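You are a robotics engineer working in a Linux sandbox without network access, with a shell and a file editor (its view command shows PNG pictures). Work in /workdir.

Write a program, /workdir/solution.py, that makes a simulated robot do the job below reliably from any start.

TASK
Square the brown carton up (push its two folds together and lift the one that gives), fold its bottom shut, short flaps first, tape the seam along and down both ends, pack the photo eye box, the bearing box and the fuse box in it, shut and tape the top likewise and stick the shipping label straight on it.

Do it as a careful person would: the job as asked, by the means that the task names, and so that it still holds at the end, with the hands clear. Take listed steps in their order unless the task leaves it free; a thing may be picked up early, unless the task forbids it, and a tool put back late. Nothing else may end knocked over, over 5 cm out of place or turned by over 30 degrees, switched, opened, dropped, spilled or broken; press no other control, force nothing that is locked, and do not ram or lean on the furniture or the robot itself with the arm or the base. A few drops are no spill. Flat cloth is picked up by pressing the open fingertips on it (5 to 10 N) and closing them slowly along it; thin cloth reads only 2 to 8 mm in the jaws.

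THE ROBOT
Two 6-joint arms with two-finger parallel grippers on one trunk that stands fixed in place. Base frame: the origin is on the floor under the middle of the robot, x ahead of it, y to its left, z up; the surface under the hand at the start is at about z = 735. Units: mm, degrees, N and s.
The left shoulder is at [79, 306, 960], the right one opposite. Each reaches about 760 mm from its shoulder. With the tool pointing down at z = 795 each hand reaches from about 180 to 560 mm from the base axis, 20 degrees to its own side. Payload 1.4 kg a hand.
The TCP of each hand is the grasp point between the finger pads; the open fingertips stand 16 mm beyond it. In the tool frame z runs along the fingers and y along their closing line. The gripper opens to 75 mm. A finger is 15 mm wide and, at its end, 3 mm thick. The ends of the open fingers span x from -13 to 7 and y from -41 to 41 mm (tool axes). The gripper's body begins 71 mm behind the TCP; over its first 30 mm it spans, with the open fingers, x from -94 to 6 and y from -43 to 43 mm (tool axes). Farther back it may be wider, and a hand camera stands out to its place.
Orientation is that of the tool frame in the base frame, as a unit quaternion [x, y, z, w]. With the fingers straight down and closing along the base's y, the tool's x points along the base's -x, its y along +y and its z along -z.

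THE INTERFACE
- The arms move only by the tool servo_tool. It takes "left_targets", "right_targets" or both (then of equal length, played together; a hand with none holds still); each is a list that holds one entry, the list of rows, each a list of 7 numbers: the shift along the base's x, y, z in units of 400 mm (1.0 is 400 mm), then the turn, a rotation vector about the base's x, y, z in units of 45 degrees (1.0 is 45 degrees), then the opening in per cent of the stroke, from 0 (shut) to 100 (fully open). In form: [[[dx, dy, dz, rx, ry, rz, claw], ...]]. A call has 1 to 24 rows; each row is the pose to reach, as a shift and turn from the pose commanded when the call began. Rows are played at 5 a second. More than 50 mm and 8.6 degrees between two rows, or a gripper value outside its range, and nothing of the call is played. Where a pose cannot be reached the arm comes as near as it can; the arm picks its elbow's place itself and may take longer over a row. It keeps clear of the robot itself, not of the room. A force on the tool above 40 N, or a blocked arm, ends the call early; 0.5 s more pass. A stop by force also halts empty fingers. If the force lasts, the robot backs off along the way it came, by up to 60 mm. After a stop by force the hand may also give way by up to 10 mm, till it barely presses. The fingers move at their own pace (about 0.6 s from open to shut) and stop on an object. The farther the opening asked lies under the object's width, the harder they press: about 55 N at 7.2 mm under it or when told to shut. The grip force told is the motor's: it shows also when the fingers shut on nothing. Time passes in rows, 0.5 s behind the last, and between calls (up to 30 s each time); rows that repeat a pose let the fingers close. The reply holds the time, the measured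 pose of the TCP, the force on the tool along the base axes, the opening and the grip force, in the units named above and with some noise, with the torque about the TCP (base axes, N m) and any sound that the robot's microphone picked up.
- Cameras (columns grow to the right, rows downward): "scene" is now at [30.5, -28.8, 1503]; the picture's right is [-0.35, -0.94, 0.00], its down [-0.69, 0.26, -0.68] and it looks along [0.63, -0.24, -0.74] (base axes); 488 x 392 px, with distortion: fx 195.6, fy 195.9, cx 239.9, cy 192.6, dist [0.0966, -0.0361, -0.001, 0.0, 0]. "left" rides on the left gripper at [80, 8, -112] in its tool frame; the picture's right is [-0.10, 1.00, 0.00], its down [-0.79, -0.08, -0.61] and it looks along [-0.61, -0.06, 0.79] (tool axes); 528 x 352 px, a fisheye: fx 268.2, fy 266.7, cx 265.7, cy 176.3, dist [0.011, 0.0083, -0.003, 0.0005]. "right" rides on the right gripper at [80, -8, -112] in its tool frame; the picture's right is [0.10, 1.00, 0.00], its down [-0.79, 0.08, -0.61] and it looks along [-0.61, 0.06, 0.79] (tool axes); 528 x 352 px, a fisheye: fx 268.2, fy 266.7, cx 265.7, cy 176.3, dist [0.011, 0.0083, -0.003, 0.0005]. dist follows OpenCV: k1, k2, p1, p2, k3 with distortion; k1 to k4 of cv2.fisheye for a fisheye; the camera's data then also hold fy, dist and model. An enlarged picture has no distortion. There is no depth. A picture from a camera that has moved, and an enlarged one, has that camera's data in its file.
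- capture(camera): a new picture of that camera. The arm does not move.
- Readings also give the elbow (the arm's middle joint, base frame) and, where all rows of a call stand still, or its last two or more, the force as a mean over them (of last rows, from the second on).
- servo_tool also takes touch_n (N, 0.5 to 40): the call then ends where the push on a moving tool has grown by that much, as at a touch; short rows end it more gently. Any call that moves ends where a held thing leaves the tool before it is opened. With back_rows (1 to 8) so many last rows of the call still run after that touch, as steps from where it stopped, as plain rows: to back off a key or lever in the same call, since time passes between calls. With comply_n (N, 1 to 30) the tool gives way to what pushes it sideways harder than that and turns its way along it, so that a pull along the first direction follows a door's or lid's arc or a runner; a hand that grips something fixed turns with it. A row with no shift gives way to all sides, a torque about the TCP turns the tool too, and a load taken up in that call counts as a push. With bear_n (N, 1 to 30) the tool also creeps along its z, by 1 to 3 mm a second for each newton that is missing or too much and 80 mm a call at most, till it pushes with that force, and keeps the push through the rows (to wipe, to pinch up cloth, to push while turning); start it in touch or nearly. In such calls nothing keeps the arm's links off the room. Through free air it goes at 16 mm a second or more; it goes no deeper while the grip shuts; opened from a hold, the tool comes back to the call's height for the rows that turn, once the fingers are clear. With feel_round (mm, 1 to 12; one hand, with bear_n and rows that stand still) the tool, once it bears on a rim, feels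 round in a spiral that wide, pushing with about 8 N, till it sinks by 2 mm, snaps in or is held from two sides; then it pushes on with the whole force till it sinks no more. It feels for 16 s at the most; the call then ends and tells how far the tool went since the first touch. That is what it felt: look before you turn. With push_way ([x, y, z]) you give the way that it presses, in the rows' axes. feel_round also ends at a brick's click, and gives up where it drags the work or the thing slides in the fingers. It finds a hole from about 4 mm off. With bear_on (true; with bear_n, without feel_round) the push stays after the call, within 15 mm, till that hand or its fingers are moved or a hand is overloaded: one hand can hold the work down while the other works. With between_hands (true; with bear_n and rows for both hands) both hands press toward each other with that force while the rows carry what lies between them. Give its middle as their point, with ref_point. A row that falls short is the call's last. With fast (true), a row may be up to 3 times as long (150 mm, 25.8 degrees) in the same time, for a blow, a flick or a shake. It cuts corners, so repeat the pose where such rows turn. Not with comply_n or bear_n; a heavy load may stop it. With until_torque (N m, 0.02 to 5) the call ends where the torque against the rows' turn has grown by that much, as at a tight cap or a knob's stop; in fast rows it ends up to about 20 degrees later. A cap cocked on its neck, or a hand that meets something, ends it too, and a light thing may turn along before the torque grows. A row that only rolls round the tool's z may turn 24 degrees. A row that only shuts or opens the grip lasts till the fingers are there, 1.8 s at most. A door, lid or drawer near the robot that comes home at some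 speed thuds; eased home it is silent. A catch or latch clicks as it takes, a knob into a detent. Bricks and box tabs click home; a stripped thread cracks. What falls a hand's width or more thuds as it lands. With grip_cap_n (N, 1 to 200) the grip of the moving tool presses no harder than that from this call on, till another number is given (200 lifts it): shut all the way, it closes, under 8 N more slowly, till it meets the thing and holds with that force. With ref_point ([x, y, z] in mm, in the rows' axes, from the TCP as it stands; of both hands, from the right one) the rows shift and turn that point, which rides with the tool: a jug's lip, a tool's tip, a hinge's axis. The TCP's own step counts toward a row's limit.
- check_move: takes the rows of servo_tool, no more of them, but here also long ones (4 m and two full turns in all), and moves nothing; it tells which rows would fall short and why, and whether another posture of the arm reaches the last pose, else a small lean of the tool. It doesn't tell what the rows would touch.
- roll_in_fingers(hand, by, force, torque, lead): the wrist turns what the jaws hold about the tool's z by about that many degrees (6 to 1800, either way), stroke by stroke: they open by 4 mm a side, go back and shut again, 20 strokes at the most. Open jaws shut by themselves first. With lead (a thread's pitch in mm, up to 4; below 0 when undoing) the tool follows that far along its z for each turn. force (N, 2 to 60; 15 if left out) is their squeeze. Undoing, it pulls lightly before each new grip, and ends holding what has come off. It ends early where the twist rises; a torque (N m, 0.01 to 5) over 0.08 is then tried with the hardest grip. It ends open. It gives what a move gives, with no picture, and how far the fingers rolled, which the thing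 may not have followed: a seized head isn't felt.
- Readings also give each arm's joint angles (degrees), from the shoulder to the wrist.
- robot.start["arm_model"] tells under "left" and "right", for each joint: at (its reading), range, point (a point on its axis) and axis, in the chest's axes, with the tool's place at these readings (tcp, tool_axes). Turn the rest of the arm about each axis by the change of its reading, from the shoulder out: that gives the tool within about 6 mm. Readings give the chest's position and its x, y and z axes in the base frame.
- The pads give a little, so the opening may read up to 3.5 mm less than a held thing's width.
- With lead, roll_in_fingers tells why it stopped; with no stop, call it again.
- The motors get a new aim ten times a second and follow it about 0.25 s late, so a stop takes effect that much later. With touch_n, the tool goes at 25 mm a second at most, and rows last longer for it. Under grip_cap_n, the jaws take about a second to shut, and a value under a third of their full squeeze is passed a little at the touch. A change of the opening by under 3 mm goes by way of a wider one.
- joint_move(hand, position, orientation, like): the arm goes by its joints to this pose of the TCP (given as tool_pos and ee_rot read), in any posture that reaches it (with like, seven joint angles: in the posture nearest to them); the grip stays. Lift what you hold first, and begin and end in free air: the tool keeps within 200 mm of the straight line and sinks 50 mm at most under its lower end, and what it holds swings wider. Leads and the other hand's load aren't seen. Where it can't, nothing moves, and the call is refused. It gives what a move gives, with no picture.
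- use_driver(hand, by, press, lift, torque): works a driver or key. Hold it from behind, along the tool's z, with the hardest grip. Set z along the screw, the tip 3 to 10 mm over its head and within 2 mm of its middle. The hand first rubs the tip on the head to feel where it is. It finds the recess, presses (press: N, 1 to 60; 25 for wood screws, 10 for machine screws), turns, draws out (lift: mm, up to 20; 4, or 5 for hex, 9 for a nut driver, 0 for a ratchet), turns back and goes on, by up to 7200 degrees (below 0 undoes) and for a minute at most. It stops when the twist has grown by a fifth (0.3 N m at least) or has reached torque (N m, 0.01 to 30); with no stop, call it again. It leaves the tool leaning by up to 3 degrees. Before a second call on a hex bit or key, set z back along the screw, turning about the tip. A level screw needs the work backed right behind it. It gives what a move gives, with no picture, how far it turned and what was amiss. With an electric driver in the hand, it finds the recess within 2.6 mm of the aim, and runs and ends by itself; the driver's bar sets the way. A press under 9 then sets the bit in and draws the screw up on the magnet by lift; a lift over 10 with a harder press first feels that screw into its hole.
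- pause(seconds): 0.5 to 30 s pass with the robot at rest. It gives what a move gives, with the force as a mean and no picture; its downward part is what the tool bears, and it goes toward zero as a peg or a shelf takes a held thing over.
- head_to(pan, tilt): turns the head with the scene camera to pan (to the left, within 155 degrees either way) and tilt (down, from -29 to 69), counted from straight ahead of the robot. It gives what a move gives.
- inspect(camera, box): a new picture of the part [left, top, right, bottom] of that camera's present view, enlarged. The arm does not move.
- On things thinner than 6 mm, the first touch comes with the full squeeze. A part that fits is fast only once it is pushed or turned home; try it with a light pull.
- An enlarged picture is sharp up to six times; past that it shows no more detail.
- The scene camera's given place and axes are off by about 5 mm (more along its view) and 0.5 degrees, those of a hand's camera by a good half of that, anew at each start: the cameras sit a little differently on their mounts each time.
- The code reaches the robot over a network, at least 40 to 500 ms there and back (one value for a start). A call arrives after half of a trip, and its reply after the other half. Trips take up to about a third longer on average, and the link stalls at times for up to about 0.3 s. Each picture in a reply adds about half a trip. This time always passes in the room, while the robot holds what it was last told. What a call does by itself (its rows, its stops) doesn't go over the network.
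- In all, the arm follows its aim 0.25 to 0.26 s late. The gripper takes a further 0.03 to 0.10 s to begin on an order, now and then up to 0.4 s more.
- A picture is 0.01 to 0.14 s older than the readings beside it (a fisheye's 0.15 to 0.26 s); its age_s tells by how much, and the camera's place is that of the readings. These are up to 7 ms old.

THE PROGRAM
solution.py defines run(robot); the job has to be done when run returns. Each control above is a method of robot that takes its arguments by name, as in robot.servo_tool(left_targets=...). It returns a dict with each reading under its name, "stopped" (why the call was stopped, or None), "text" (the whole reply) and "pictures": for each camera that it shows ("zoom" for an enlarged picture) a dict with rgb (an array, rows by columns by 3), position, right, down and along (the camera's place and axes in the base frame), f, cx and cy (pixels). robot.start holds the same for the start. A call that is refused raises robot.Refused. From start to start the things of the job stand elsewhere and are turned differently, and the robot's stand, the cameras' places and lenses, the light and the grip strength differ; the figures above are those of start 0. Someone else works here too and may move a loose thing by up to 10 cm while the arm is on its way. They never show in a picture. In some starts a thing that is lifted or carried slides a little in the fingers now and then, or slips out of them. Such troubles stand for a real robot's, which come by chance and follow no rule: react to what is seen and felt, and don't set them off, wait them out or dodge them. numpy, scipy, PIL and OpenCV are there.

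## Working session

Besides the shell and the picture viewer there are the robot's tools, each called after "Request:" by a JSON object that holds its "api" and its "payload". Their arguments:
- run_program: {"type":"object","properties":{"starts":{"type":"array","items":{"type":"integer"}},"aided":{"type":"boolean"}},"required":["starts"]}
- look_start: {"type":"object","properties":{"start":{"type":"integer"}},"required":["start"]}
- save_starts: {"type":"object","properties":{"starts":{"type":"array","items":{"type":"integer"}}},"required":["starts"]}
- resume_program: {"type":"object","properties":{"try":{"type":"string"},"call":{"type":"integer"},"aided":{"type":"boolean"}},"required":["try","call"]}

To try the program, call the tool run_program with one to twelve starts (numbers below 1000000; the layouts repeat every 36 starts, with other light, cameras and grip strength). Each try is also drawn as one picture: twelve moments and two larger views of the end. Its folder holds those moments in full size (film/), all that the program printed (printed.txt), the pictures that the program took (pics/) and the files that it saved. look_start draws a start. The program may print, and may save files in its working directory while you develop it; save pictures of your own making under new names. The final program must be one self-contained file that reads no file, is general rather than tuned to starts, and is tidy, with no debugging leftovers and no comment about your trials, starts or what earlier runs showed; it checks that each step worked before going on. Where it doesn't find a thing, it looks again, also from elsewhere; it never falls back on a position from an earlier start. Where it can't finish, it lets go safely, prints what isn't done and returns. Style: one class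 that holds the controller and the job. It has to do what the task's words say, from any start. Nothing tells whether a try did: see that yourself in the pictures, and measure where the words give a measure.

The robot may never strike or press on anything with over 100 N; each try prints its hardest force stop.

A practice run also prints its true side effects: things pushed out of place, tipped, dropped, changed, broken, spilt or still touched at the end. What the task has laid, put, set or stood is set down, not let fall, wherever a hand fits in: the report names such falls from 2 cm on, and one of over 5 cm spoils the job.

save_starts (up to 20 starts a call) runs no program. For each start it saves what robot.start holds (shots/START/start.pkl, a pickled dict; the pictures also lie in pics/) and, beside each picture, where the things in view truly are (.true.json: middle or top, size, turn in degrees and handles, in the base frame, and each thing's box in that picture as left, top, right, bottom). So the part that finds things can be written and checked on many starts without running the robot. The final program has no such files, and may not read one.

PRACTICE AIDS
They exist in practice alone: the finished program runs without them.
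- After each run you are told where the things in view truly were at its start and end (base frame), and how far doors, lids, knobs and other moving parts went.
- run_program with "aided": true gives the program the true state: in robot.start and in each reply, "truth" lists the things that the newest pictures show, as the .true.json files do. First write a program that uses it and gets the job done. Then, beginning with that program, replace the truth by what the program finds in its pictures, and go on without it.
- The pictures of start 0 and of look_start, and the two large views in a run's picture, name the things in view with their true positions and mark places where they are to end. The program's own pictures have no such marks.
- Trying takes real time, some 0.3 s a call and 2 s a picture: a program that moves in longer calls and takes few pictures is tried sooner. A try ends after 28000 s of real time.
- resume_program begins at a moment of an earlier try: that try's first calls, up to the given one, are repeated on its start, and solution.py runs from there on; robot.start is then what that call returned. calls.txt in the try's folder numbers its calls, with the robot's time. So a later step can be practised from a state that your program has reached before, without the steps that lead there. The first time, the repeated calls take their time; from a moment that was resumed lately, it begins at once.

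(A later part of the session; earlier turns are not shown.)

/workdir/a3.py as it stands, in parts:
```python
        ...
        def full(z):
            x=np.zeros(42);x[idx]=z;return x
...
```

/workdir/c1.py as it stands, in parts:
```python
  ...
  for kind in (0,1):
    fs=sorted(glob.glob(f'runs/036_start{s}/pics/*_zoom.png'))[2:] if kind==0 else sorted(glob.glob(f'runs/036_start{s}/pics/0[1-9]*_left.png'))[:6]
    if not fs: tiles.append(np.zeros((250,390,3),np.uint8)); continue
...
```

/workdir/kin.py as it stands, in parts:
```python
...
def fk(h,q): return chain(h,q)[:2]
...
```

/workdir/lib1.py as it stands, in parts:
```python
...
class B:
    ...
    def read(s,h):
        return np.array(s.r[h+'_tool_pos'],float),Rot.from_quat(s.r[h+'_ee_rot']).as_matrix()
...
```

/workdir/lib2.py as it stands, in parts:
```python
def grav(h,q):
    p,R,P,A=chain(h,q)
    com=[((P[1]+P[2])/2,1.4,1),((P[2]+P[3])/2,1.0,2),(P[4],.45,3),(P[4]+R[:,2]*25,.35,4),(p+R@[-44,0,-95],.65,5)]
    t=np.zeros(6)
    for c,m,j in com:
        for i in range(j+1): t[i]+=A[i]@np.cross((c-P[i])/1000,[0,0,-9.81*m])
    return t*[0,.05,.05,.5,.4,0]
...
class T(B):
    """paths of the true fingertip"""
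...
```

View /workdir/v/m.png

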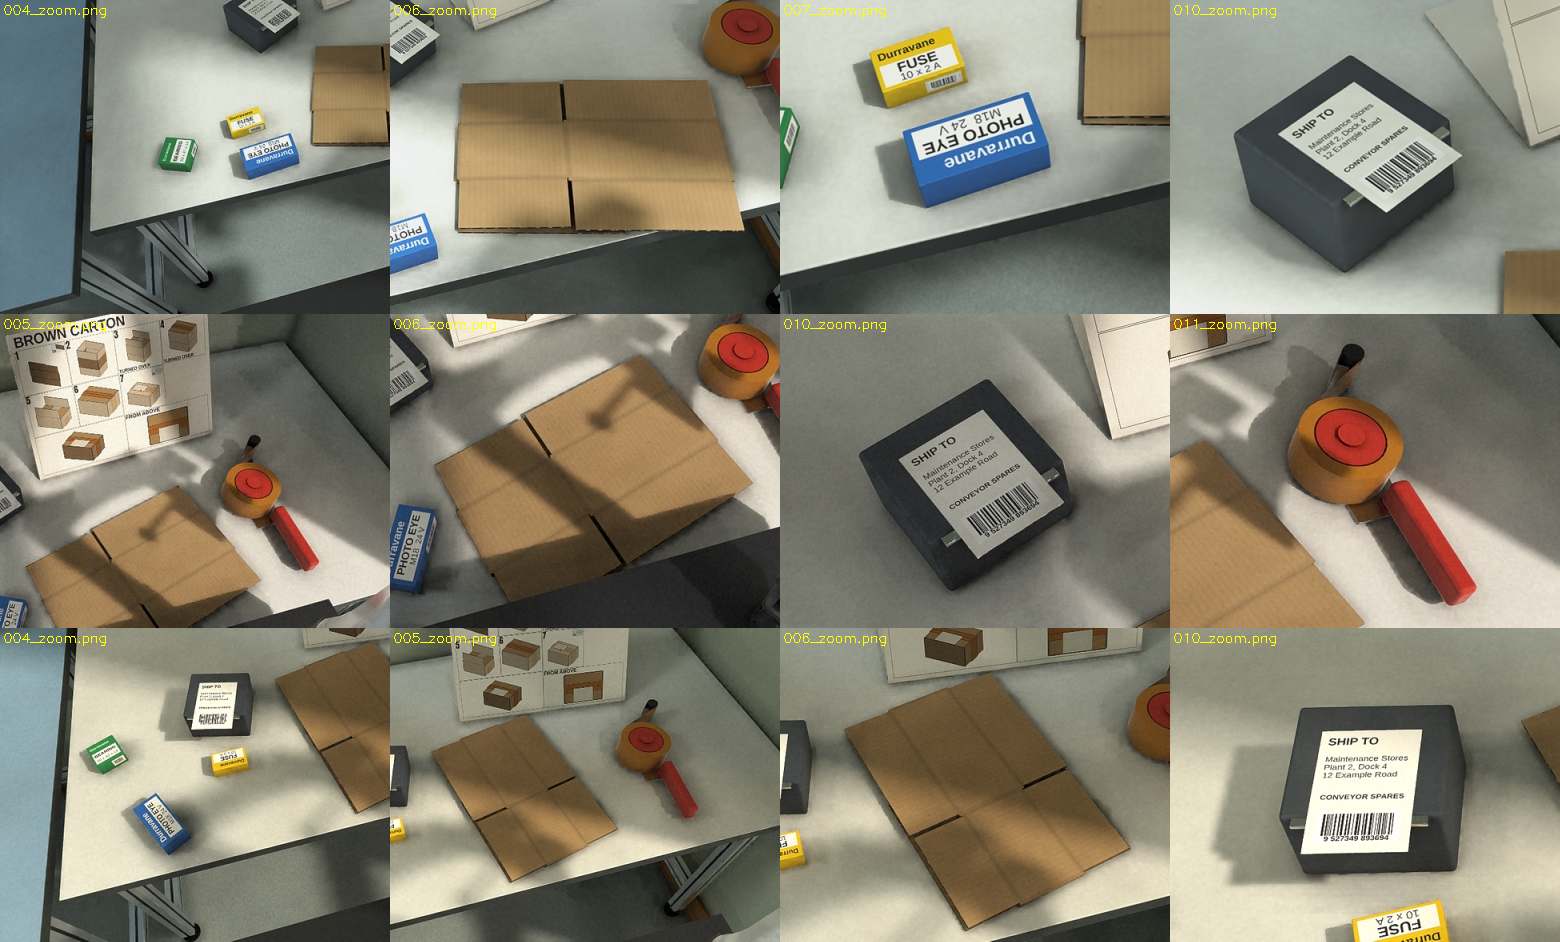

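```bash
cd /workdir && cat > src/a_geo.py <<'E'
"""Squares up a carton, tapes its bottom, packs three boxes, tapes its top and labels it.

Units are mm, degrees, N and s. Poses are 4 x 4 matrices in the base frame, and most functions
take stacks of them. A hand's pose is that of its fingertips.
"""
import itertools

import cv2
import numpy as np
from scipy.ndimage import map_coordinates
from scipy.optimize import least_squares
from scipy.spatial.transform import Rotation

X, Y, Z = np.eye(3)
SIDE = {'left': 1, 'right': -1}
TABLE = 735.


# ---------------------------------------------------------------- geometry

def cos(degrees):
    return np.cos(np.radians(degrees))


def sin(degrees):
    return np.sin(np.radians(degrees))


def bearing(x, y):
    return np.degrees(np.arctan2(y, x))


def wrap(angle, period=360):
    return (angle + period / 2) % period - period / 2


def length(vectors):
    return np.linalg.norm(vectors, axis=-1)


def shift(x=0., y=0., z=0.):
    pose = np.tile(np.eye(4), np.broadcast(x, y, z).shape + (1, 1))
    pose[..., 0, 3], pose[..., 1, 3], pose[..., 2, 3] = x, y, z
    return pose


def turn(axis, degrees):
    skew = np.zeros((4, 4))
    skew[:3, :3] = np.cross(np.eye(3), axis)
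    return np.eye(4) + np.multiply.outer(sin(degrees), skew) + np.multiply.outer(1 - cos(degrees), skew @ skew)


def nudge(six):
    """The pose given by a shift and a rotation vector."""
    pose = shift(*six[:3])
    pose[:3, :3] = Rotation.from_rotvec(six[3:], degrees=True).as_matrix()
    return pose


def six_of(pose):
    return np.r_[pose[:3, 3], Rotation.from_matrix(pose[:3, :3]).as_rotvec(degrees=True)]


def on_table(x, y, yaw):
    return shift(x, y, TABLE) @ turn(Z, yaw)


def origin(pose):
    return pose[..., :3, 3]


def carry(pose, points):
    """Points given in the frame of a pose, in the frame that the pose is given in."""
    return points @ np.swapaxes(pose[..., :3, :3], -1, -2) + pose[..., None, :3, 3]


def direct(pose, vector):
    return (pose[..., :3, :3] @ np.asarray(vector, float)[..., None])[..., 0]


inverse = np.linalg.inv
DOWN = turn(Y, 180)


# ---------------------------------------------------------------- the arms

TIP = 16.                                            # fingertips beyond the TCP
UPPER_ARM, FOREARM, ELBOW_RISE, WRIST, HAND, HAND_OFFSET = 264., 245., 60., 74., 166.3 + TIP, 44.
JOINT_AXES = (Z, Y, Y, Y, Z, X)
JOINT_LOW = np.array([-148, -88, 2, -88, -88, -118.])
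JOINT_HIGH = np.array([148, 118, 175, 88, 88, 118.])
STIFFNESS = np.radians([80, 80, 80, 10, 10, 10])     # N m a degree, of the motors
FLEX = np.array([0, .05, .05, .5, .4, 0])            # degrees a N m that the readings miss
LINK_MASSES = np.array([1.4, 1., .45, .35, .65])
LINKS = (shift(), shift(20), shift(z=UPPER_ARM) @ turn(Y, -90), shift(FOREARM, 0, ELBOW_RISE), shift(WRIST), shift())
LAST_LINK = shift(HAND, 0, -HAND_OFFSET) @ turn(Y, 90)


def arm_frames(hand, joints):
    """The poses of the six joints and of the fingertips."""
    frames = [shift(60, 300 * SIDE[hand], 960)]
    for link, axis, angle in zip(LINKS, JOINT_AXES, np.moveaxis(joints, -1, 0)):
        frames.append(frames[-1] @ link @ turn(axis, angle))
    return frames[1:] + [frames[-1] @ LAST_LINK]


def solve_arm(hand, pose):
    """The joints for a pose, and how far they are from their limits (negative: out of reach)."""
    wrist = origin(pose @ inverse(LAST_LINK)) - [60, 300 * SIDE[hand], 960]
    yaw = bearing(wrist[..., 0], wrist[..., 1])
    local = turn(Z, -yaw) @ pose @ turn(Y, -90)
    pitch = wrap(bearing(local[..., 0, 0], -local[..., 2, 0]) - 60) + 60
    swing = np.degrees(np.arcsin(np.clip(local[..., 1, 0], -1, 1)))
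    rest = turn(Z, -swing) @ turn(Y, -pitch) @ local
    out = length(wrist[..., :2]) - 20 - WRIST * cos(pitch)
    up = wrist[..., 2] + WRIST * sin(pitch)
    a, b, c = UPPER_ARM, np.hypot(FOREARM, ELBOW_RISE), np.hypot(out, up)
    shoulder = bearing(up, out) - np.degrees(np.arccos(np.clip((a * a + c * c - b * b) / (2 * a * c), -1, 1)))
    elbow = bearing(FOREARM, ELBOW_RISE) + np.degrees(np.arccos(np.clip((c * c - a * a - b * b) / (2 * a * b), -1, 1)))
    roll = bearing(rest[..., 1, 1], rest[..., 2, 1])
    joints = np.stack([yaw, shoulder, elbow, pitch - shoulder - elbow + 90, swing, roll], -1)
    room = np.minimum(joints - JOINT_LOW, JOINT_HIGH - joints).min(-1)
    return joints, np.minimum(room, (a + b - c) / 2)


def joint_torques(frames, force, moment):
    """Torques at the joints for a force and a moment (N mm) at the fingertips."""
    tip = origin(frames[-1])
    return np.stack([(direct(frame, axis) * (np.cross(tip - origin(frame), force) + moment)).sum(-1)
                     for frame, axis in zip(frames, JOINT_AXES)], -1) / 1000


def sag(frames):
    """How far the arm's own weight bends each joint beyond its reading."""
    at = [origin(frame) for frame in frames]
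    centres = np.stack([(at[1] + at[2]) / 2, (at[2] + at[3]) / 2, at[4], origin(frames[5] @ shift(25)),
                        origin(frames[6] @ shift(-HAND_OFFSET, 0, -111))], -2)
    torques = []
    for k, (frame, axis) in enumerate(zip(frames, JOINT_AXES)):
        borne = slice(max(k - 1, 0), None)
        lever = LINK_MASSES[borne] @ (centres[..., borne, :] - at[k][..., None, :])
        torques.append((direct(frame, axis) * np.cross(lever, -9.81 * Z)).sum(-1))
    return np.stack(torques, -1) / 1000 * FLEX


def true_pose(hand, joints, errors):
    """Where the fingertips are at these readings; errors holds six joint offsets and a shift."""
    bent = joints + errors[:6] + sag(arm_frames(hand, joints))
    return shift(*errors[6:9]) @ arm_frames(hand, bent)[-1]


E
cat > src/b_see.py <<'E'
# ---------------------------------------------------------------- pictures
# A shape is a list of convex parts, each a colour and its corner points.

# direction in the plane of log(R/B) and log(G/sqrt(RB)), its tolerance, and full strength
HUES = {'card': (2, 16, .46), 'blue': (180, 25, .6), 'green': (118, 28, .4), 'yellow': (19, 7, 1.),
        'amber': (8, 8, .8), 'red': (-22, 12, .65)}


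def view_of(picture):
    """A picture with its camera's pose and its colours set against the grey of the room."""
    logs = np.log(cv2.GaussianBlur(picture['rgb'].astype(np.float32), (0, 0), .7) + 6)
    red, green, blue = np.moveaxis(logs, -1, 0)
    chroma, light = red - blue + 1j * (green - (red + blue) / 2), np.exp(logs.mean(-1))
    grey = chroma[(abs(chroma - .03j) < .25) & (light > 40)]
    if grey.size:
        chroma -= np.median(grey.real) + 1j * np.median(grey.imag)
    pose = np.eye(4)
    pose[:3] = np.column_stack([picture[key] for key in ('right', 'down', 'along', 'position')])
    return dict(picture, pose=pose, chroma=chroma, light=light, tints={})


def tint(view, colour):
    """How much each pixel has of a colour, from 0 to 1."""
    if colour not in view['tints']:
        if colour == 'white':
            amount = view['light'] / np.percentile(view['light'], 98)
        elif colour == 'black':
            amount = 2 - 4 * view['light'] / np.median(view['light'])
        else:
            hue, tolerance, strength = HUES[colour]
            along = view['chroma'] * np.exp(-1j * np.radians(hue))
            stray = abs(along.imag) - along.real * sin(tolerance)
            amount = np.clip(along.real / strength, 0, 1) * np.clip(1 - stray / .06, 0, 1)
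        view['tints'][colour] = np.clip(amount, 0, 1).astype(np.float32)
    return view['tints'][colour]


def project(view, points):
    x, y, z = np.moveaxis((points - origin(view['pose'])) @ view['pose'][:3, :3], -1, 0)
    off, k = np.hypot(x, y) + 1e-9, view.get('dist')
    if view.get('model') == 'fisheye':
        angle = np.arctan2(off, z)
        radius = angle * np.polyval([*k[3::-1], 1], angle ** 2)
    else:
        radius = off / np.maximum(z, 1)
        if k is not None:
            radius = radius * np.polyval([k[1], k[0], 1], radius ** 2)
    return np.stack([view['cx'] + view['f'] * x * radius / off,
                     view['cy'] + view.get('fy', view['f']) * y * radius / off], -1)


def sample(image, pixels, outside=0.):
    return map_coordinates(image, [pixels[..., 1], pixels[..., 0]], order=1, cval=outside)


def outline(view, corners, spacing=4):
    """Points round the outline of a convex part, as weights of its corners."""
    rays = corners - origin(view['pose'])
    ahead = rays.mean(0)
    across = np.cross(ahead, view['pose'][:3, 1])
    flat = rays @ np.column_stack([across * length(ahead), np.cross(ahead, across)]) / (rays @ ahead)[:, None]
    ring = cv2.convexHull(flat.astype(np.float32), returnPoints=False)[:, 0]
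    pixels, eye, weights = project(view, corners), np.eye(len(corners)), []
    for a, b in zip(ring, np.roll(ring, -1)):
        steps = 1 + int(min(length(pixels[a] - pixels[b]), 600) / spacing)
        weights.append(eye[a] + np.outer(np.arange(steps) / steps, eye[b] - eye[a]))
    return np.concatenate(weights)


def paint(view, shape):
    """The pixels that a shape covers."""
    mask = np.zeros(view['light'].shape, np.uint8)
    for _, corners in shape:
        if view.get('model') == 'fisheye':
            ring = project(view, outline(view, corners, 15) @ corners)
        else:
            ring = cv2.convexHull(project(view, corners).astype(np.float32))
        cv2.fillPoly(mask, [np.round(ring * 16).astype(np.int32)], 1, shift=4)
    return mask


def agreement(view, shape):
    """Pixels of the right colour under a shape, less a share for those of a wrong one."""
    total = 0
    for colour in {colour for colour, _ in shape}:
        mask = paint(view, [part for part in shape if part[0] == colour])
        total += (cv2.mean(tint(view, colour), mask)[0] - .35) * cv2.countNonZero(mask)
    return total


def climb(score, start, steps, halvings=3):
    """Pattern search for the values with the best score."""
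    best, top = np.array(start, float), score(start)
    for moves in (np.diag(steps)[np.nonzero(steps)] / 2 ** k for k in range(halvings + 1)):
        for _ in range(12):
            before = top
            for move in (*moves, *-moves):
                trial = score(best + move)
                if trial > top:
                    best, top = best + move, trial
            if top == before:
                break
    return best, top


def find_edges(view, shape, reach):
    """Looks across a shape's outline for its colours' edges, up to reach pixels off.

    Gives a function that tells how far another view and shape miss them, and how many were sought.
    """
    mask, found, sought = paint(view, shape).astype(np.float32), [], 0
    offsets = np.arange(-reach - 2.5, reach + 2.6, .5)
    for colour, corners in shape:
        weights = outline(view, corners)
        ends = project(view, weights @ corners)
        along = np.roll(ends, -1, 0) - ends
        normals = along[:, ::-1] * [1, -1] / (length(along)[:, None] + 1e-9)
        weights = (weights + np.roll(weights, -1, 0)) / 2
        pixels = project(view, weights @ corners)
        free = (sample(mask, pixels + 2.5 * normals, 1.) < .2) & (length(along) > 1.5)
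        weights, pixels, normals = weights[free], pixels[free], normals[free]
        profile = sample(tint(view, colour), pixels[:, None] + offsets[:, None] * normals[:, None], np.nan)
        sums = np.lib.stride_tricks.sliding_window_view(profile, 4, axis=1).mean(-1)
        drop = np.nan_to_num(sums[:, :-5] - sums[:, 5:])
        at = 1 + (drop * (1 - .25 * abs(offsets[4:-4]) / reach))[:, 1:-1].argmax(1)
        before, peak, after = (drop[np.arange(len(at)), at + k] for k in (-1, 0, 1))
        off = offsets[at + 4] + np.clip((after - before) / (4 * (2 * peak - before - after) + 1e-9), -.5, .5)
        good = peak > .25
        found.append((weights[good], (pixels + off[:, None] * normals)[good], normals[good]))
        sought += len(good)
    targets, normals = (np.concatenate([entry[k] for entry in found]) for k in (1, 2))

    def misses(view, shape):
        points = np.concatenate([entry[0] @ corners for entry, (_, corners) in zip(found, shape)])
        return ((project(view, points) - targets) * normals).sum(1)
    return misses, sought


def fit(model, start, spread, reaches=(8, 4, 2, 2)):
    """Fits values, known to be within about spread of start, so that outlines meet their edges.

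    model(values) gives pairs of a view and a shape. The result is the values, the share of the
    outlines that was met, and the information matrix.
    """
    start, spread = np.array(start, float), np.array(spread, float)
    values = start
    for reach in reaches:
        edges = [find_edges(view, shape, reach) for view, shape in model(values)]
        now, *beside = (np.concatenate([misses(*pair) for (misses, _), pair in zip(edges, model(values + step))])
                        for step in np.vstack([0 * spread, np.eye(len(spread)) * .01]))
        slopes, missed = (np.array(beside) - now) / .01, now
        for scale in np.geomspace(reach, max(.4, reach / 6), 5):
            weighted = slopes / (1 + (missed / scale) ** 2) / max(1, reach / 4) ** 2
            information = weighted @ slopes.T
            step = np.linalg.solve(information + np.diag(spread ** -2), (start - values) / spread ** 2 - weighted @ now)
            missed = now + step @ slopes
        values = values + step
    return values, (abs(missed) < 1.3).sum() / max(sum(sought for _, sought in edges), 20), information


def from_above(view, image, height, xs, ys):
    """An image of a view, laid out on a level plane; rows go with xs and columns with ys."""
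    return sample(image, project(view, np.stack(np.broadcast_arrays(xs[:, None], ys, height), -1)), np.nan)


E
cat > src/c_shapes.py <<'E'
# ---------------------------------------------------------------- the things of the job

BOARD, CARTON_LENGTH, CARTON_WIDTH, FLAP, SLOT = 3.4, 220., 150., 75., 2.6
HALF_HEIGHTS = (51., 47.5, 51., 47.5)               # of the walls; the long ones come first and third
FLAT = 2.2                                           # angle between the walls of the folded carton
BOXES = {'photo eye box': ('blue', (98., 48., 38.)), 'bearing box': ('green', (54., 54., 30.)),
         'fuse box': ('yellow', (66., 40., 26.))}
LABEL_LENGTH, LABEL_WIDTH, FEEDER_HEIGHT = 114., 76., 75.


def block(xs, ys, zs):
    return np.array(list(itertools.product(xs, ys, zs)), float)


def drum(x, y, radius, zs, sides=24):
    angles = np.arange(sides) * 360 / sides
    return np.concatenate([np.column_stack([x + radius * cos(angles), y + radius * sin(angles), z + 0 * angles])
                           for z in zs])


def placed(pose, shape):
    return [(colour, carry(pose, corners)) for colour, corners in shape]


def carton_shape(corner=90., upper=(0, 0, 0, 0), lower=(0, 0, 0, 0)):
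    """The carton round its middle, x along its length; corner is the angle between its walls."""
    parts, across = [], np.array([cos(corner), sin(corner), 0]) * CARTON_WIDTH / 2
    for k, half in enumerate(HALF_HEIGHTS):
        middle, width = (X * CARTON_LENGTH / 2, CARTON_WIDTH) if k % 2 else (-across, CARTON_LENGTH)
        wall = turn(Z, 180 * (k // 2)) @ shift(*middle) @ turn(Z, corner * (k % 2))
        parts.append(carry(wall, block((-width / 2, width / 2), (-BOARD, 0), (-half, half))))
        flap = block((SLOT - width / 2, width / 2 - SLOT), (-BOARD, 0), (0, FLAP))
        parts.append(carry(wall @ shift(z=half) @ turn(X, -upper[k]), flap))
        parts.append(carry(wall @ turn(Y, 180) @ shift(z=half) @ turn(X, -lower[k]), flap))
    return [('card', corners) for corners in parts]


def lying_shape(corner):
    """The carton on its lower long wall, round that wall's middle; x points to the folding side."""
    rise = shift(cos(corner) * CARTON_WIDTH / 2, 0, BOARD + sin(corner) * CARTON_WIDTH / 2)
    return placed(rise @ turn(X, 90), carton_shape(corner))


def box_shape(name):
    colour, (long, wide, high) = BOXES[name]
    return [(colour, block((-long / 2, long / 2), (-wide / 2, wide / 2), (0, high)))]


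# x points from the free end of the label to its far end
LABEL = [('white', block((-LABEL_LENGTH / 2, LABEL_LENGTH / 2), (-LABEL_WIDTH / 2, LABEL_WIDTH / 2), [FEEDER_HEIGHT]))]


E
cat > dev.py <<'E'
import glob,json,pickle,time,sys,os
for f in sorted(glob.glob('/workdir/src/*.py')): exec(compile(open(f).read(),f,'exec'))
np.set_printoptions(precision=1,suppress=True,linewidth=200)
def load(f):
    c=json.load(open(f[:-4]+'.json')); c['rgb']=cv2.imread(f)[...,::-1].copy(); return c
def draw(view,shape,im=None,col=(0,255,0),s=1):
    if im is None: im=cv2.resize(np.ascontiguousarray(view['rgb'][...,::-1]),None,fx=s,fy=s,interpolation=cv2.INTER_CUBIC)
    for c,V in shape:
        r=(project(view,outline(view,V,10)@V)+.5)*s-.5
        cv2.polylines(im,[np.round(r*16).astype(np.int32)],True,col,1,cv2.LINE_AA,4)
    return im
def tile(ims,cols,f='v/m.png'):
    h=max(i.shape[0] for i in ims);w=max(i.shape[1] for i in ims)
    ims=[np.pad(i,((0,h-i.shape[0]),(0,w-i.shape[1]),(0,0))) for i in ims]; ims+=[ims[0]*0]*(-len(ims)%cols)
    cv2.imwrite(f,np.vstack([np.hstack(ims[i:i+cols]) for i in range(0,len(ims),cols)]))
def tp(t,dyaw=0): return np.array([*t['centre'][:2],t['yaw']+dyaw])
E
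cat > c3.py <<'E'
from dev import *
import kin
q=np.random.default_rng(0).uniform(-40,40,(5,6))+[0,10,90,0,0,0]
P=arm_frames('right',q)[-1]; p,R=kin.fk('right',q[0]); print(abs(P[0,:3,3]-p-16*R[:,2]).max(),abs(P[0,:3,:3]-R).max(),abs(solve_arm('right',P)[0]-q).max())
import lib2_ as l2; print(sag(arm_frames('right',q))[0]*10,l2.grav('right',q[0])*10)
out={};ims=[]
for s in [27,26,8,1,13,32,21,16,2]:
    L=pickle.load(open(f'runs/036_start{s}/log.pkl','rb')); T=L['truth']
    V={k:view_of(v) for k,v in L['close'].items()}
    sh={'carton':lying_shape(FLAT),'shipping label':LABEL,**{n:box_shape(n) for n in BOXES}}
    t0=np.array([tp(T['brown carton' if n=='carton' else n],90*(n=='shipping label')) for n in sh])
    def model(x): return [(dict(V[n],pose=V[n]['pose']@nudge(x[:6])),placed(on_table(*p),sh[n])) for n,p in zip(sh,x[6:].reshape(-1,3))]
    t=time.time(); x,qual,I=fit(model,np.r_[np.zeros(6),t0.ravel()],[8,8,8,.7,.7,.7]+[.3,.3,.3]*5,(25,15,8,4,2,2))
    print(s,x[:6].round(2),round(qual,2),(x[6:]-t0.ravel()).round(1),round(time.time()-t,1)); out[s]=x[:6]
    if s in(27,21): ims+=[draw(*m) for m in model(x)[:3]]
pickle.dump(out,open('cams.pkl','wb')); tile(ims,3)
E
cat kin.py lib1.py lib2.py > lib2_.py; python3 c3.py
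```

```text
2.2026824808563106e-13 1.1102230246251565e-16 9.947598300641403e-14
[0.  0.7 1.3 0.8 0.9 0. ] [ 0.   0.7  1.3  0.8  0.9 -0. ]
27 [ 4.2 -4.5 11.4 -0.4  0.4  0.3] 0.93 [-0.2  0.5 -0.4  0.3  0.1  0.3  0.5 -0.2 -0.2 -0.3  0.2  0.1 -0.2 -0.5 -0.2] 0.1
26 [ 2.  -8.  14.1  0.2  0.2 -0.1] 0.96 [-0.4  0.2 -0.  -0.3  0.6 -0.3  0.4 -0.3  0.1  0.3 -0.2  0.1  0.1 -0.2  0. ] 0.1
8 [ 2.4 -5.   1.8 -0.1 -0.4 -0.1] 0.87 [-0.  -0.3 -0.4 -0.8  0.1  0.3  0.2 -0.3 -0.4  0.4  0.4 -0.1  0.1  0.1  0.1] 0.1
1 [ 0.5 -8.3 -1.1 -0.7 -0.1 -0.1] 0.9 [ 0.4  0.2  0.2 -0.3 -0.1  0.3  0.4  0.3 -0.2 -0.2  0.   0.1 -0.4 -0.4  0.3] 0.1
13 [  6.3 -12.3  13.6  -0.5  -0.2  -0. ] 0.95 [ 0.2  0.1 -0.2 -0.3 -0.2 -0.   0.  -0.1  0.1  0.3 -0.2  0.  -0.3  0.5  0. ] 0.1
32 [ 0.2  0.5  9.4 -0.2 -0.1 -0.5] 0.94 [ 0.1  0.2 -0.  -0.3  0.  -0.   0.4 -0.1 -0.2  0.2 -0.   0.1 -0.4 -0.1  0.1] 0.1
21 [  2.4 -11.3  -8.7  -0.5  -0.3   0.1] 0.91 [ 0.1  0.2 -0.3 -0.4 -0.1 -0.2  0.1 -0.5 -0.4  0.2  0.1  0.1 -0.   0.2  0. ] 0.1
16 [-5.4 -7.2 -3.  -0.7  0.1 -0.1] 0.96 [ 0.1  0.  -0.  -0.1  0.2  0.   0.2 -0.1  0.1 -0.3 -0.  -0.   0.1 -0.1  0.2] 0.1
2 [ 1.6 -2.1 -4.4 -0.3  0.1 -0.1] 0.94 [ 0.2 -0.1 -0.1 -0.3 -0.1 -0.1 -0.3  0.1  0.   0.1  0.  -0.   0.3  0.2  0.5] 0.1
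```

```bash
cd /workdir && cat > c4.py <<'E'
from dev import *
C=pickle.load(open('cams.pkl','rb'))
def gun(p):
    hx0,hx1,hy,hw,hz0,hz1,rx,ry,rr,rz0,rz1,ox,oy,orr,oz0,oz1,bev=p
    h=np.vstack([block((hx0,hx1),(hy-hw,hy+hw),(hz0+bev,hz1-bev)),block((hx0+bev,hx1-bev),(hy-hw+bev,hy+hw-bev),(hz0,hz1))])
    return [('red',h),('amber',drum(rx,ry,rr,(rz0,rz1))),('black',drum(ox,oy,orr,(oz0,oz1),12))]
p0=np.array([-153,-35,-18,12,13,45,38,8.5,54,5,53,141.5,-50.5,12,4,54,2])
D=[]
for s in C:
    L=pickle.load(open(f'runs/036_start{s}/log.pkl','rb')); v=view_of(L['close']['red tape gun']); v['pose']=v['pose']@nudge(C[s]); D.append((v,tp(L['truth']['red tape gun'])))
def model(x): return [(v,placed(on_table(*(t+d)),gun(x[:17]))) for (v,t),d in zip(D,x[17:].reshape(-1,3))]
x,q,I=fit(model,np.r_[p0,np.zeros(27)],[5]*16+[1]+[.4,.4,.3]*9,(12,8,4,2,2))
print(x[:17],q,x[17:]); ims=[draw(*m) for m in model(x)[:6]]
ims2=[]
for s in (8,1):
    L=pickle.load(open(f'runs/036_start{s}/log.pkl','rb')); v=view_of(L['views'][1]); v['pose']=v['pose']@nudge(C[s]); t=L['truth']['carton leaflet']
    face=on_table(*tp(t,90))@shift(-96.5)@turn(Y,20)
    a,b=np.meshgrid(np.arange(240,-240,-1.),np.arange(300,-20,-1.))
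    uv=project(v,carry(face,np.stack([0*a,a,b],-1))).astype(np.float32)
    im=cv2.remap(np.ascontiguousarray(v['rgb'][...,::-1]),uv,None,cv2.INTER_CUBIC); ims2.append(im)
    n,lab,st,ce=cv2.connectedComponentsWithStats((cv2.remap(tint(v,'card'),uv,None,1)>.4).astype(np.uint8))
    for k in range(1,n):
        if st[k,4]>200: print(s,'y',240-st[k,0],240-st[k,0]-st[k,2],'z',300-st[k,1]-st[k,3],300-st[k,1],st[k,4])
    cv2.rectangle(im,(30,300),(450,18),(0,255,0))
tile(ims+ims2,3)
E
python3 c4.py
```

```text
[-151.6  -23.   -15.1    9.6   13.7   46.8   36.4   11.6   53.5    6.4   55.2  140.3  -47.7   11.4    5.8   56.4    1.9] 0.7247085370440015 [-0.2 -0.5  0.6  0.4  0.4  0.6 -1.   0.1  0.2  1.  -1.4  0.4 -0.2  2.4 -0.   0.  -1.   0.2  0.3  0.5  0.8  0.1 -0.5  0.1 -0.8  0.2 -0.1]
8 y -102 -163 z 213 276 2956
8 y 87 30 z 205 273 2881
8 y -13 -61 z 213 272 2139
8 y 181 128 z 203 260 1990
8 y 98 13 z 115 188 4514
8 y 187 119 z 114 184 3392
8 y -8 -78 z 113 171 2573
8 y 148 56 z 17 97 4799
8 y -46 -149 z 14 89 5676
1 y -91 -151 z 216 277 2651
1 y 97 41 z 209 271 2236
1 y -3 -51 z 216 266 1742
1 y 191 138 z 205 261 1894
1 y 104 19 z 116 188 4329
1 y 191 126 z 116 173 2639
1 y -2 -71 z 115 166 2294
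1 y 150 58 z 18 98 4600
1 y -44 -148 z 15 90 5485
1 y 55 -17 z -20 3 972
```

View /workdir/v/m.png

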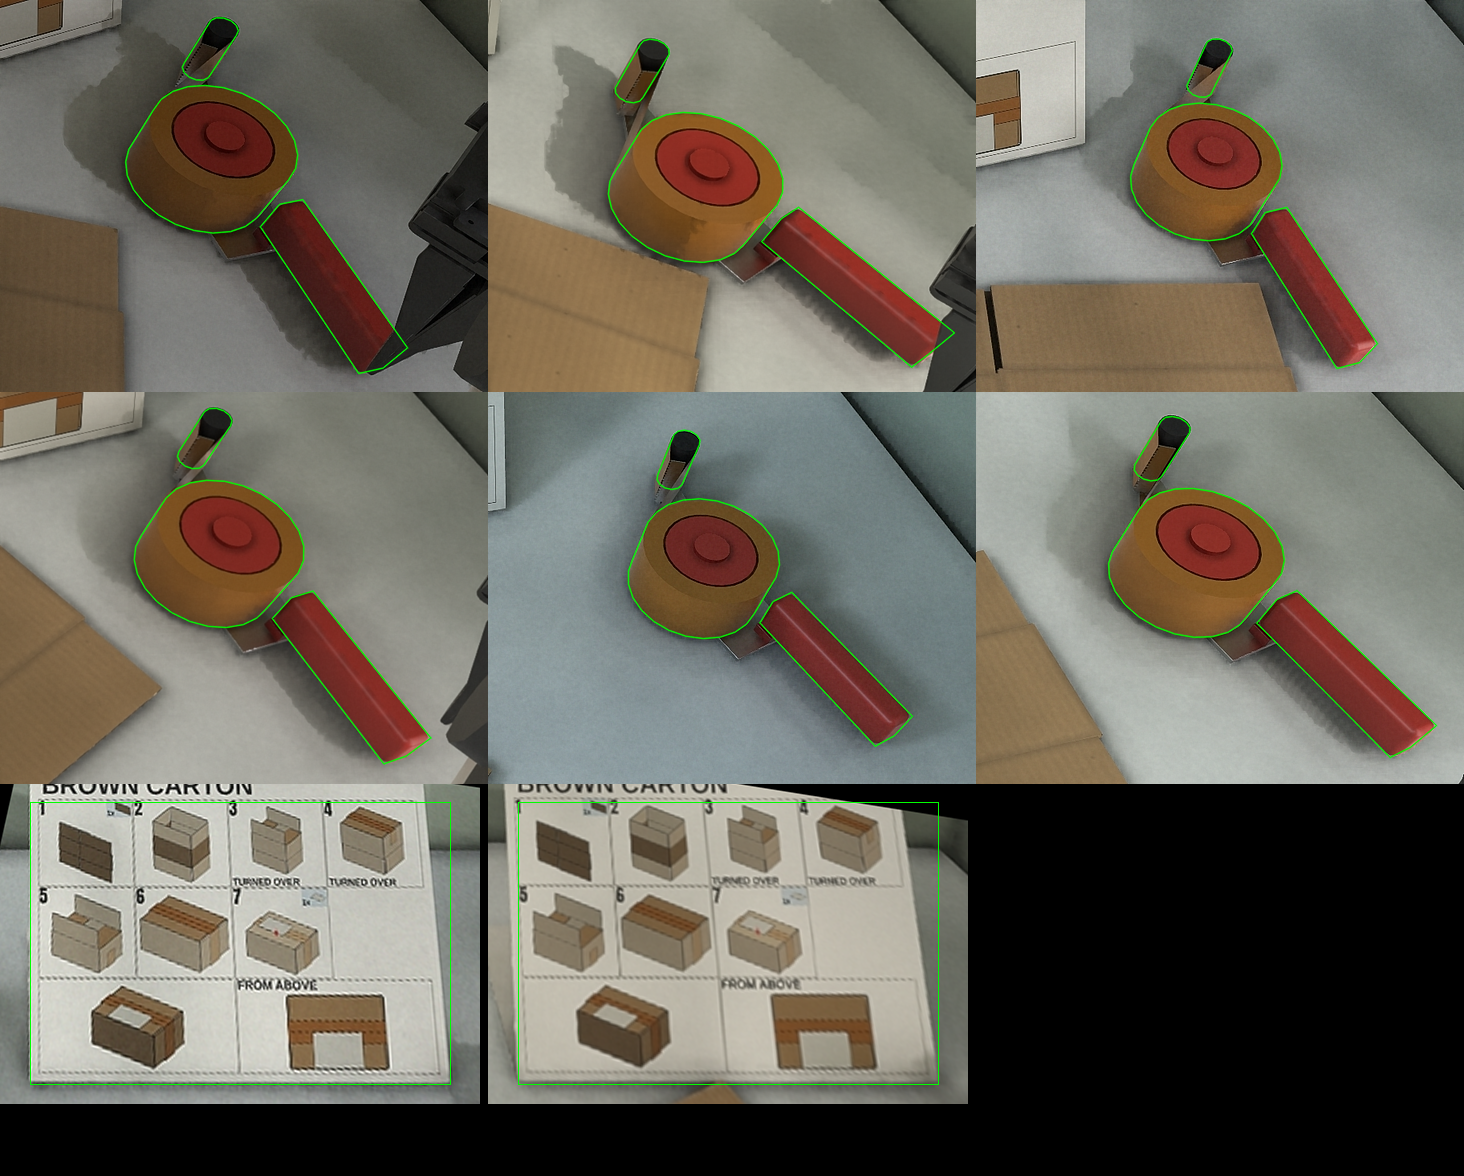

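```bash
cd /workdir && sed -i 's/turn(Y,20)/turn(Y,36)/; s/np.arange(300,-20,-1.)/np.arange(340,-20,-1.)/; s/300-st/340-st/g; s/(30,300),(450,18)/(30,340),(450,12)/; s/tile(ims+ims2,3)/tile(ims2,2)/' c4.py && python3 c4.py
```

```text
[-151.6  -23.   -15.1    9.6   13.7   46.8   36.4   11.6   53.5    6.4   55.2  140.3  -47.7   11.4    5.8   56.4    1.9] 0.7247085370440015 [-0.2 -0.5  0.6  0.4  0.4  0.6 -1.   0.1  0.2  1.  -1.4  0.4 -0.2  2.4 -0.   0.  -1.   0.2  0.3  0.5  0.8  0.1 -0.5  0.1 -0.8  0.2 -0.1]
8 y -130 -195 z 198 262 3261
8 y 76 14 z 190 259 3162
8 y -33 -85 z 197 258 2351
8 y 177 121 z 188 245 2161
8 y 92 2 z 103 173 4542
8 y 185 114 z 102 170 3391
8 y -19 -92 z 101 156 2547
8 y 147 53 z 15 87 4384
8 y -52 -154 z 12 80 5200
1 y -137 -200 z 200 262 2923
1 y 70 10 z 192 256 2437
1 y -40 -90 z 200 251 1912
1 y 171 116 z 189 245 2054
1 y 87 -1 z 104 173 4332
1 y 180 111 z 104 158 2625
1 y -23 -94 z 103 151 2262
1 y 145 52 z 16 87 4193
1 y -54 -155 z 13 79 4986
1 y 63 -17 z -20 3 1050
```

View /workdir/v/m.png

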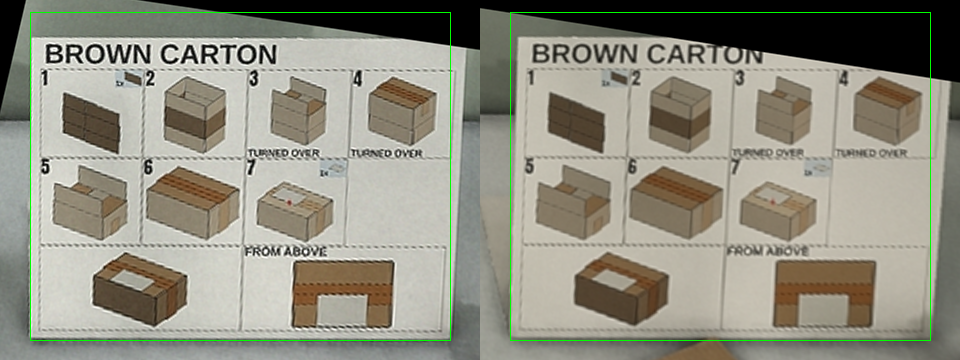

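```bash
cd /workdir && sed -i 's/turn(Y,36)/turn(Y,29)/' c4.py && python3 c4.py | grep '^8' ; cat >> src/c_shapes.py <<'E'
# The tape gun's x runs from its handle to its roller, and its z along the roller.
GUN_REST = 29.                                       # height of its middle when it lies on the table
ROLLER, ROLLER_RADIUS = np.array([141.5, -50.5, 0]), 12.
GUN = [('red', np.vstack([block((-150, -21.5), (-28.5, -7.5), (-14, 14)), block((-148, -23.5), (-26, -10), (-16, 16))])),
       ('amber', drum(38, 8.5, 53.5, (-24.4, 24.4))), ('black', drum(*ROLLER[:2], 11.5, (-25, 25), 12))]

LEAFLET_FACE = shift(-96.5) @ turn(Y, 29) @ turn(Y, -90)
LEAFLET_PICTURES = np.array([[218, 151, 0], [228, 50, 0], [230, -50, 0], [232, -149, 0], [137, 150, 0], [140, 50, 0],
                             [130, -50, 0], [52, 100, 0], [58, -101, 0]], float)
LEAFLET = [('card', carry(LEAFLET_FACE, drum(x, y, 30, [0], 8))) for x, y, _ in LEAFLET_PICTURES]


def ring(x, y, z, middle=0):
    """Eight points round a rectangle."""
    return np.delete(block((middle - x, middle, middle + x), (-y, 0, y), [z]), 4, 0)


def box_marks(name):
    colour, (long, wide, high) = BOXES[name]
    return [(colour, ring(long / 2 - 4, wide / 2 - 4, high), 1), (colour, ring(long / 2 + 30, wide / 2 + 30, high), -1)]


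# What to look for from above: a colour, points of the thing, and whether it shows there or not.
MARKS = {
    'carton': [('card', ring(173, 114, 10, 75), 1), ('card', ring(200, 140, 10, 75), -1)],
    'tape gun': [('amber', drum(38, 8.5, 46, [53], 8), .5), ('red', block((-135, -90, -45, 38), [-16], [45]), .5),
                 ('red', block((-135, -90), (-75, 40), [45]), -.5), ('amber', drum(38, 8.5, 95, [53], 8), -.5)],
    'label': [('black', ring(42, 28, FEEDER_HEIGHT), -1), ('black', block((0, 35, 70), (-49, 49), [FEEDER_HEIGHT]), .75),
              ('black', block([72], (-20, 20), [FEEDER_HEIGHT]), .25)],
    'leaflet': [('card', carry(LEAFLET_FACE, LEAFLET_PICTURES), 1.3),
                ('card', carry(LEAFLET_FACE, LEAFLET_PICTURES + [0, -56, 0]), -.7),
                ('card', carry(LEAFLET_FACE, block((35, 70), (-175, -20, 20, 175), [0])), -.6)],
    **{name: box_marks(name) for name in BOXES}}
SHAPES = {'carton': lying_shape(FLAT), 'tape gun': placed(shift(z=GUN_REST), GUN), 'label': LABEL, 'leaflet': LEAFLET,
          **{name: box_shape(name) for name in BOXES}}


def level_map(views, image_of, height, xs, ys):
    """What several views show of a level plane, as one image."""
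    merged = np.full((len(xs), len(ys)), np.nan)
    for view in views:
        merged = np.fmax(merged, from_above(view, image_of(view), height, xs, ys))
    return merged


def scan(views, marks, xs, ys, yaws):
    """The place (x, y, yaw) within these ranges where marks fit best, and how well, up to 1."""
    step, border = 4, 80
    xs, ys = (np.arange(low - step * border, high + step * border, step) for low, high in (xs, ys))
    maps = {(colour, z): cv2.blur(np.nan_to_num(level_map(views, lambda view: tint(view, colour), TABLE + z, xs, ys)), (3, 3))
            for colour, z in {(colour, round(z, -1)) for colour, points, _ in marks for z in points[:, 2]}}
    best = np.zeros(3), -np.inf
    for yaw in yaws:
        score = 0
        for colour, points, weight in marks:
            for x, y, z in carry(turn(Z, yaw), points):
                i, j = round(x / step), round(y / step)
                score = score + weight / len(points) * maps[colour, round(z, -1)][border + i:i - border, border + j:j - border]
        i, j = np.unravel_index(score.argmax(), score.shape)
        if score[i, j] > best[1]:
            best = np.array([xs[border + i], ys[border + j], yaw]), score[i, j]
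    return best


def table_edges(views):
    """The x of the table's near edge, or of what hides it, and the y of its left edge."""
    def fall(light):
        steps = np.nan_to_num(np.log(light[5:] / light[:-5]))
        strength = np.percentile(steps, 35, axis=1)
        return np.nonzero(strength > min(.3, .7 * strength.max()))[0][-1]
    xs, ys = np.arange(120, 460, 2.), np.arange(620, 150, -2.)
    near = xs[fall(level_map(views, lambda view: view['light'], TABLE, xs, np.arange(-450, 240, 6.)))]
    left = ys[fall(level_map(views, lambda view: view['light'], TABLE, np.arange(near + 30, 800, 6), ys).T)]
    return near, left


def settle(view, name, place):
    """The place of a thing on the table, refined in a close view, and how well it fits."""
    def shape(values):
        return placed(on_table(*values), SHAPES[name])
    if name != 'label':
        place = climb(lambda values: agreement(view, shape(values)), place, (6, 6, 6))[0]
    return fit(lambda values: [(view, shape(values))], place, (10, 10, 10), (12, 8, 4, 2, 2))[:2]


def slots_dark(view, place):
    """How light the folded carton is where the slots between its flaps should be."""
    slots = carry(on_table(*place), block([40], np.r_[-120:-55:4, 58:120:4], [9]))
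    return sample(view['light'], project(view, slots), 255).mean()


E
cat > c5.py <<'E'
from dev import *
ims=[]
for s in [27,26,8,1,13,32,21,16,2,19,4,34]:
    Z_=[view_of(load(f)) for f in sorted(glob.glob(f'runs/036_start{s}/pics/*_zoom.png'))]; W=Z_[:2]
    close=dict(zip(['carton',*BOXES,'label','tape gun'],Z_[2:])); t=time.time()
    near,left=table_edges(W); o=f'{s} edges {near} {left}'; im=[draw(v,[]) for v in W]
    for n in MARKS:
        yaws={'label':range(-60,61,6),'leaflet':range(-40,41,5)}.get(n,range(0,180 if n in BOXES or n=='carton' else 360,6))
        p,sc=scan(W,MARKS[n],(150,950),(-850,left-15),yaws); q=0
        if n in close: p,q=settle(close[n],n,p)
        if n=='carton':
            p2=np.r_[p[:2]+150*np.array([cos(p[2]),sin(p[2])]),p[2]-180]; p2=settle(close[n],n,p2)[0]
            d=slots_dark(close[n],p),slots_dark(close[n],p2); o+=f' slot {d[0]:.0f}/{d[1]:.0f}'
            if d[1]<d[0]: p=p2
        o+=f' |{n[:3]} {p.round()} {sc:.2f} {q:.2f}'.replace('. ',' ')
        for v,i in zip(W,im): draw(v,placed(on_table(*p),SHAPES[n]),i)
    print(o,round(time.time()-t,1)); ims+=[cv2.resize(i,None,fx=.53,fy=.53,interpolation=cv2.INTER_AREA) for i in im]
tile(ims,6)
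E
python3 c5.py
```

```text
8 y -119 -181 z 202 266 3092
8 y 80 21 z 195 262 3016
8 y -25 -75 z 202 261 2243
8 y 178 124 z 192 249 2068
8 y 94 7 z 107 178 4483
8 y 186 116 z 106 174 3362
8 y -14 -86 z 105 161 2542
8 y 147 54 z 15 90 4514
8 y -50 -151 z 12 83 5362
27 edges 244.0 276.0 slot 71/35 |car [ 432 -268 -119.] 0.97 0.33 |tap [ 418 -655  358.] 0.93 0.47 |lab [226 210   0.] 0.31 0.00 |lea [ 710 -474    5.] 0.87 0.00 |pho [358 -30  31.] 0.70 0.90 |bea [ 605 -166   58.] 0.75 1.00 |fus [334  75 161.] 0.71 0.88 0.8
26 edges 212.0 274.0 slot 109/18 |car [ 443 -344 -130.] 0.90 0.44 |tap [ 411 -664   18.] 0.84 0.68 |lab [477  -5  -5.] 0.37 0.79 |lea [ 770 -406   -5.] 0.81 0.00 |pho [ 312 -162   18.] 0.73 1.00 |bea [368  31 101.] 0.68 0.89 |fus [311 151  35.] 0.66 0.82 0.7
8 edges 238.0 356.0 slot 93/17 |car [ 321 -250 -105.] 0.82 0.36 |tap [ 444 -540  360.] 0.97 0.67 |lab [318 282   0.] 0.36 0.00 |lea [ 662 -266    5.] 0.90 0.00 |pho [261  45 159.] 0.79 1.00 |bea [404 240 146.] 0.64 0.97 |fus [381  69   4.] 0.70 0.89 0.8
1 edges 234.0 308.0 slot 99/35 |car [ 339 -238  -68.] 0.85 0.48 |tap [ 373 -628    3.] 0.95 0.66 |lab [342 238   0.] 0.37 0.00 |lea [ 666 -454    5.] 0.94 0.00 |pho [318  54 161.] 0.78 1.00 |bea [436 215 107.] 0.63 0.96 |fus [ 565 -109    0.] 0.68 0.88 0.8Traceback (most recent call last):
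  File "/workdir/c5.py", line 6, in <module>
    near,left=table_edges(W); o=f'{s} edges {near} {left}'; im=[draw(v,[]) for v in W]
              ~~~~~~~~~~~^^^
  File "/workdir/src/c_shapes.py", line 125, in table_edges
    left = ys[fall(level_map(views, lambda view: view['light'], TABLE, np.arange(near + 30, 800, 6), ys).T)]
              ~~~~^^^^^^^^^^^^^^^^^^^^^^^^^^^^^^^^^^^^^^^^^^^^^^^^^^^^^^^^^^^^^^^^^^^^^^^^^^^^^^^^^^^^^^^^^
  File "/workdir/src/c_shapes.py", line 122, in fall
    return np.nonzero(strength > min(.3, .7 * strength.max()))[0][-1]
           ~~~~~~~~~~~~~~~~~~~~~~~~~~~~~~~~~~~~~~~~~~~~~~~~~~~~~~^^^^
IndexError: index -1 is out of bounds for axis 0 with size 0
```

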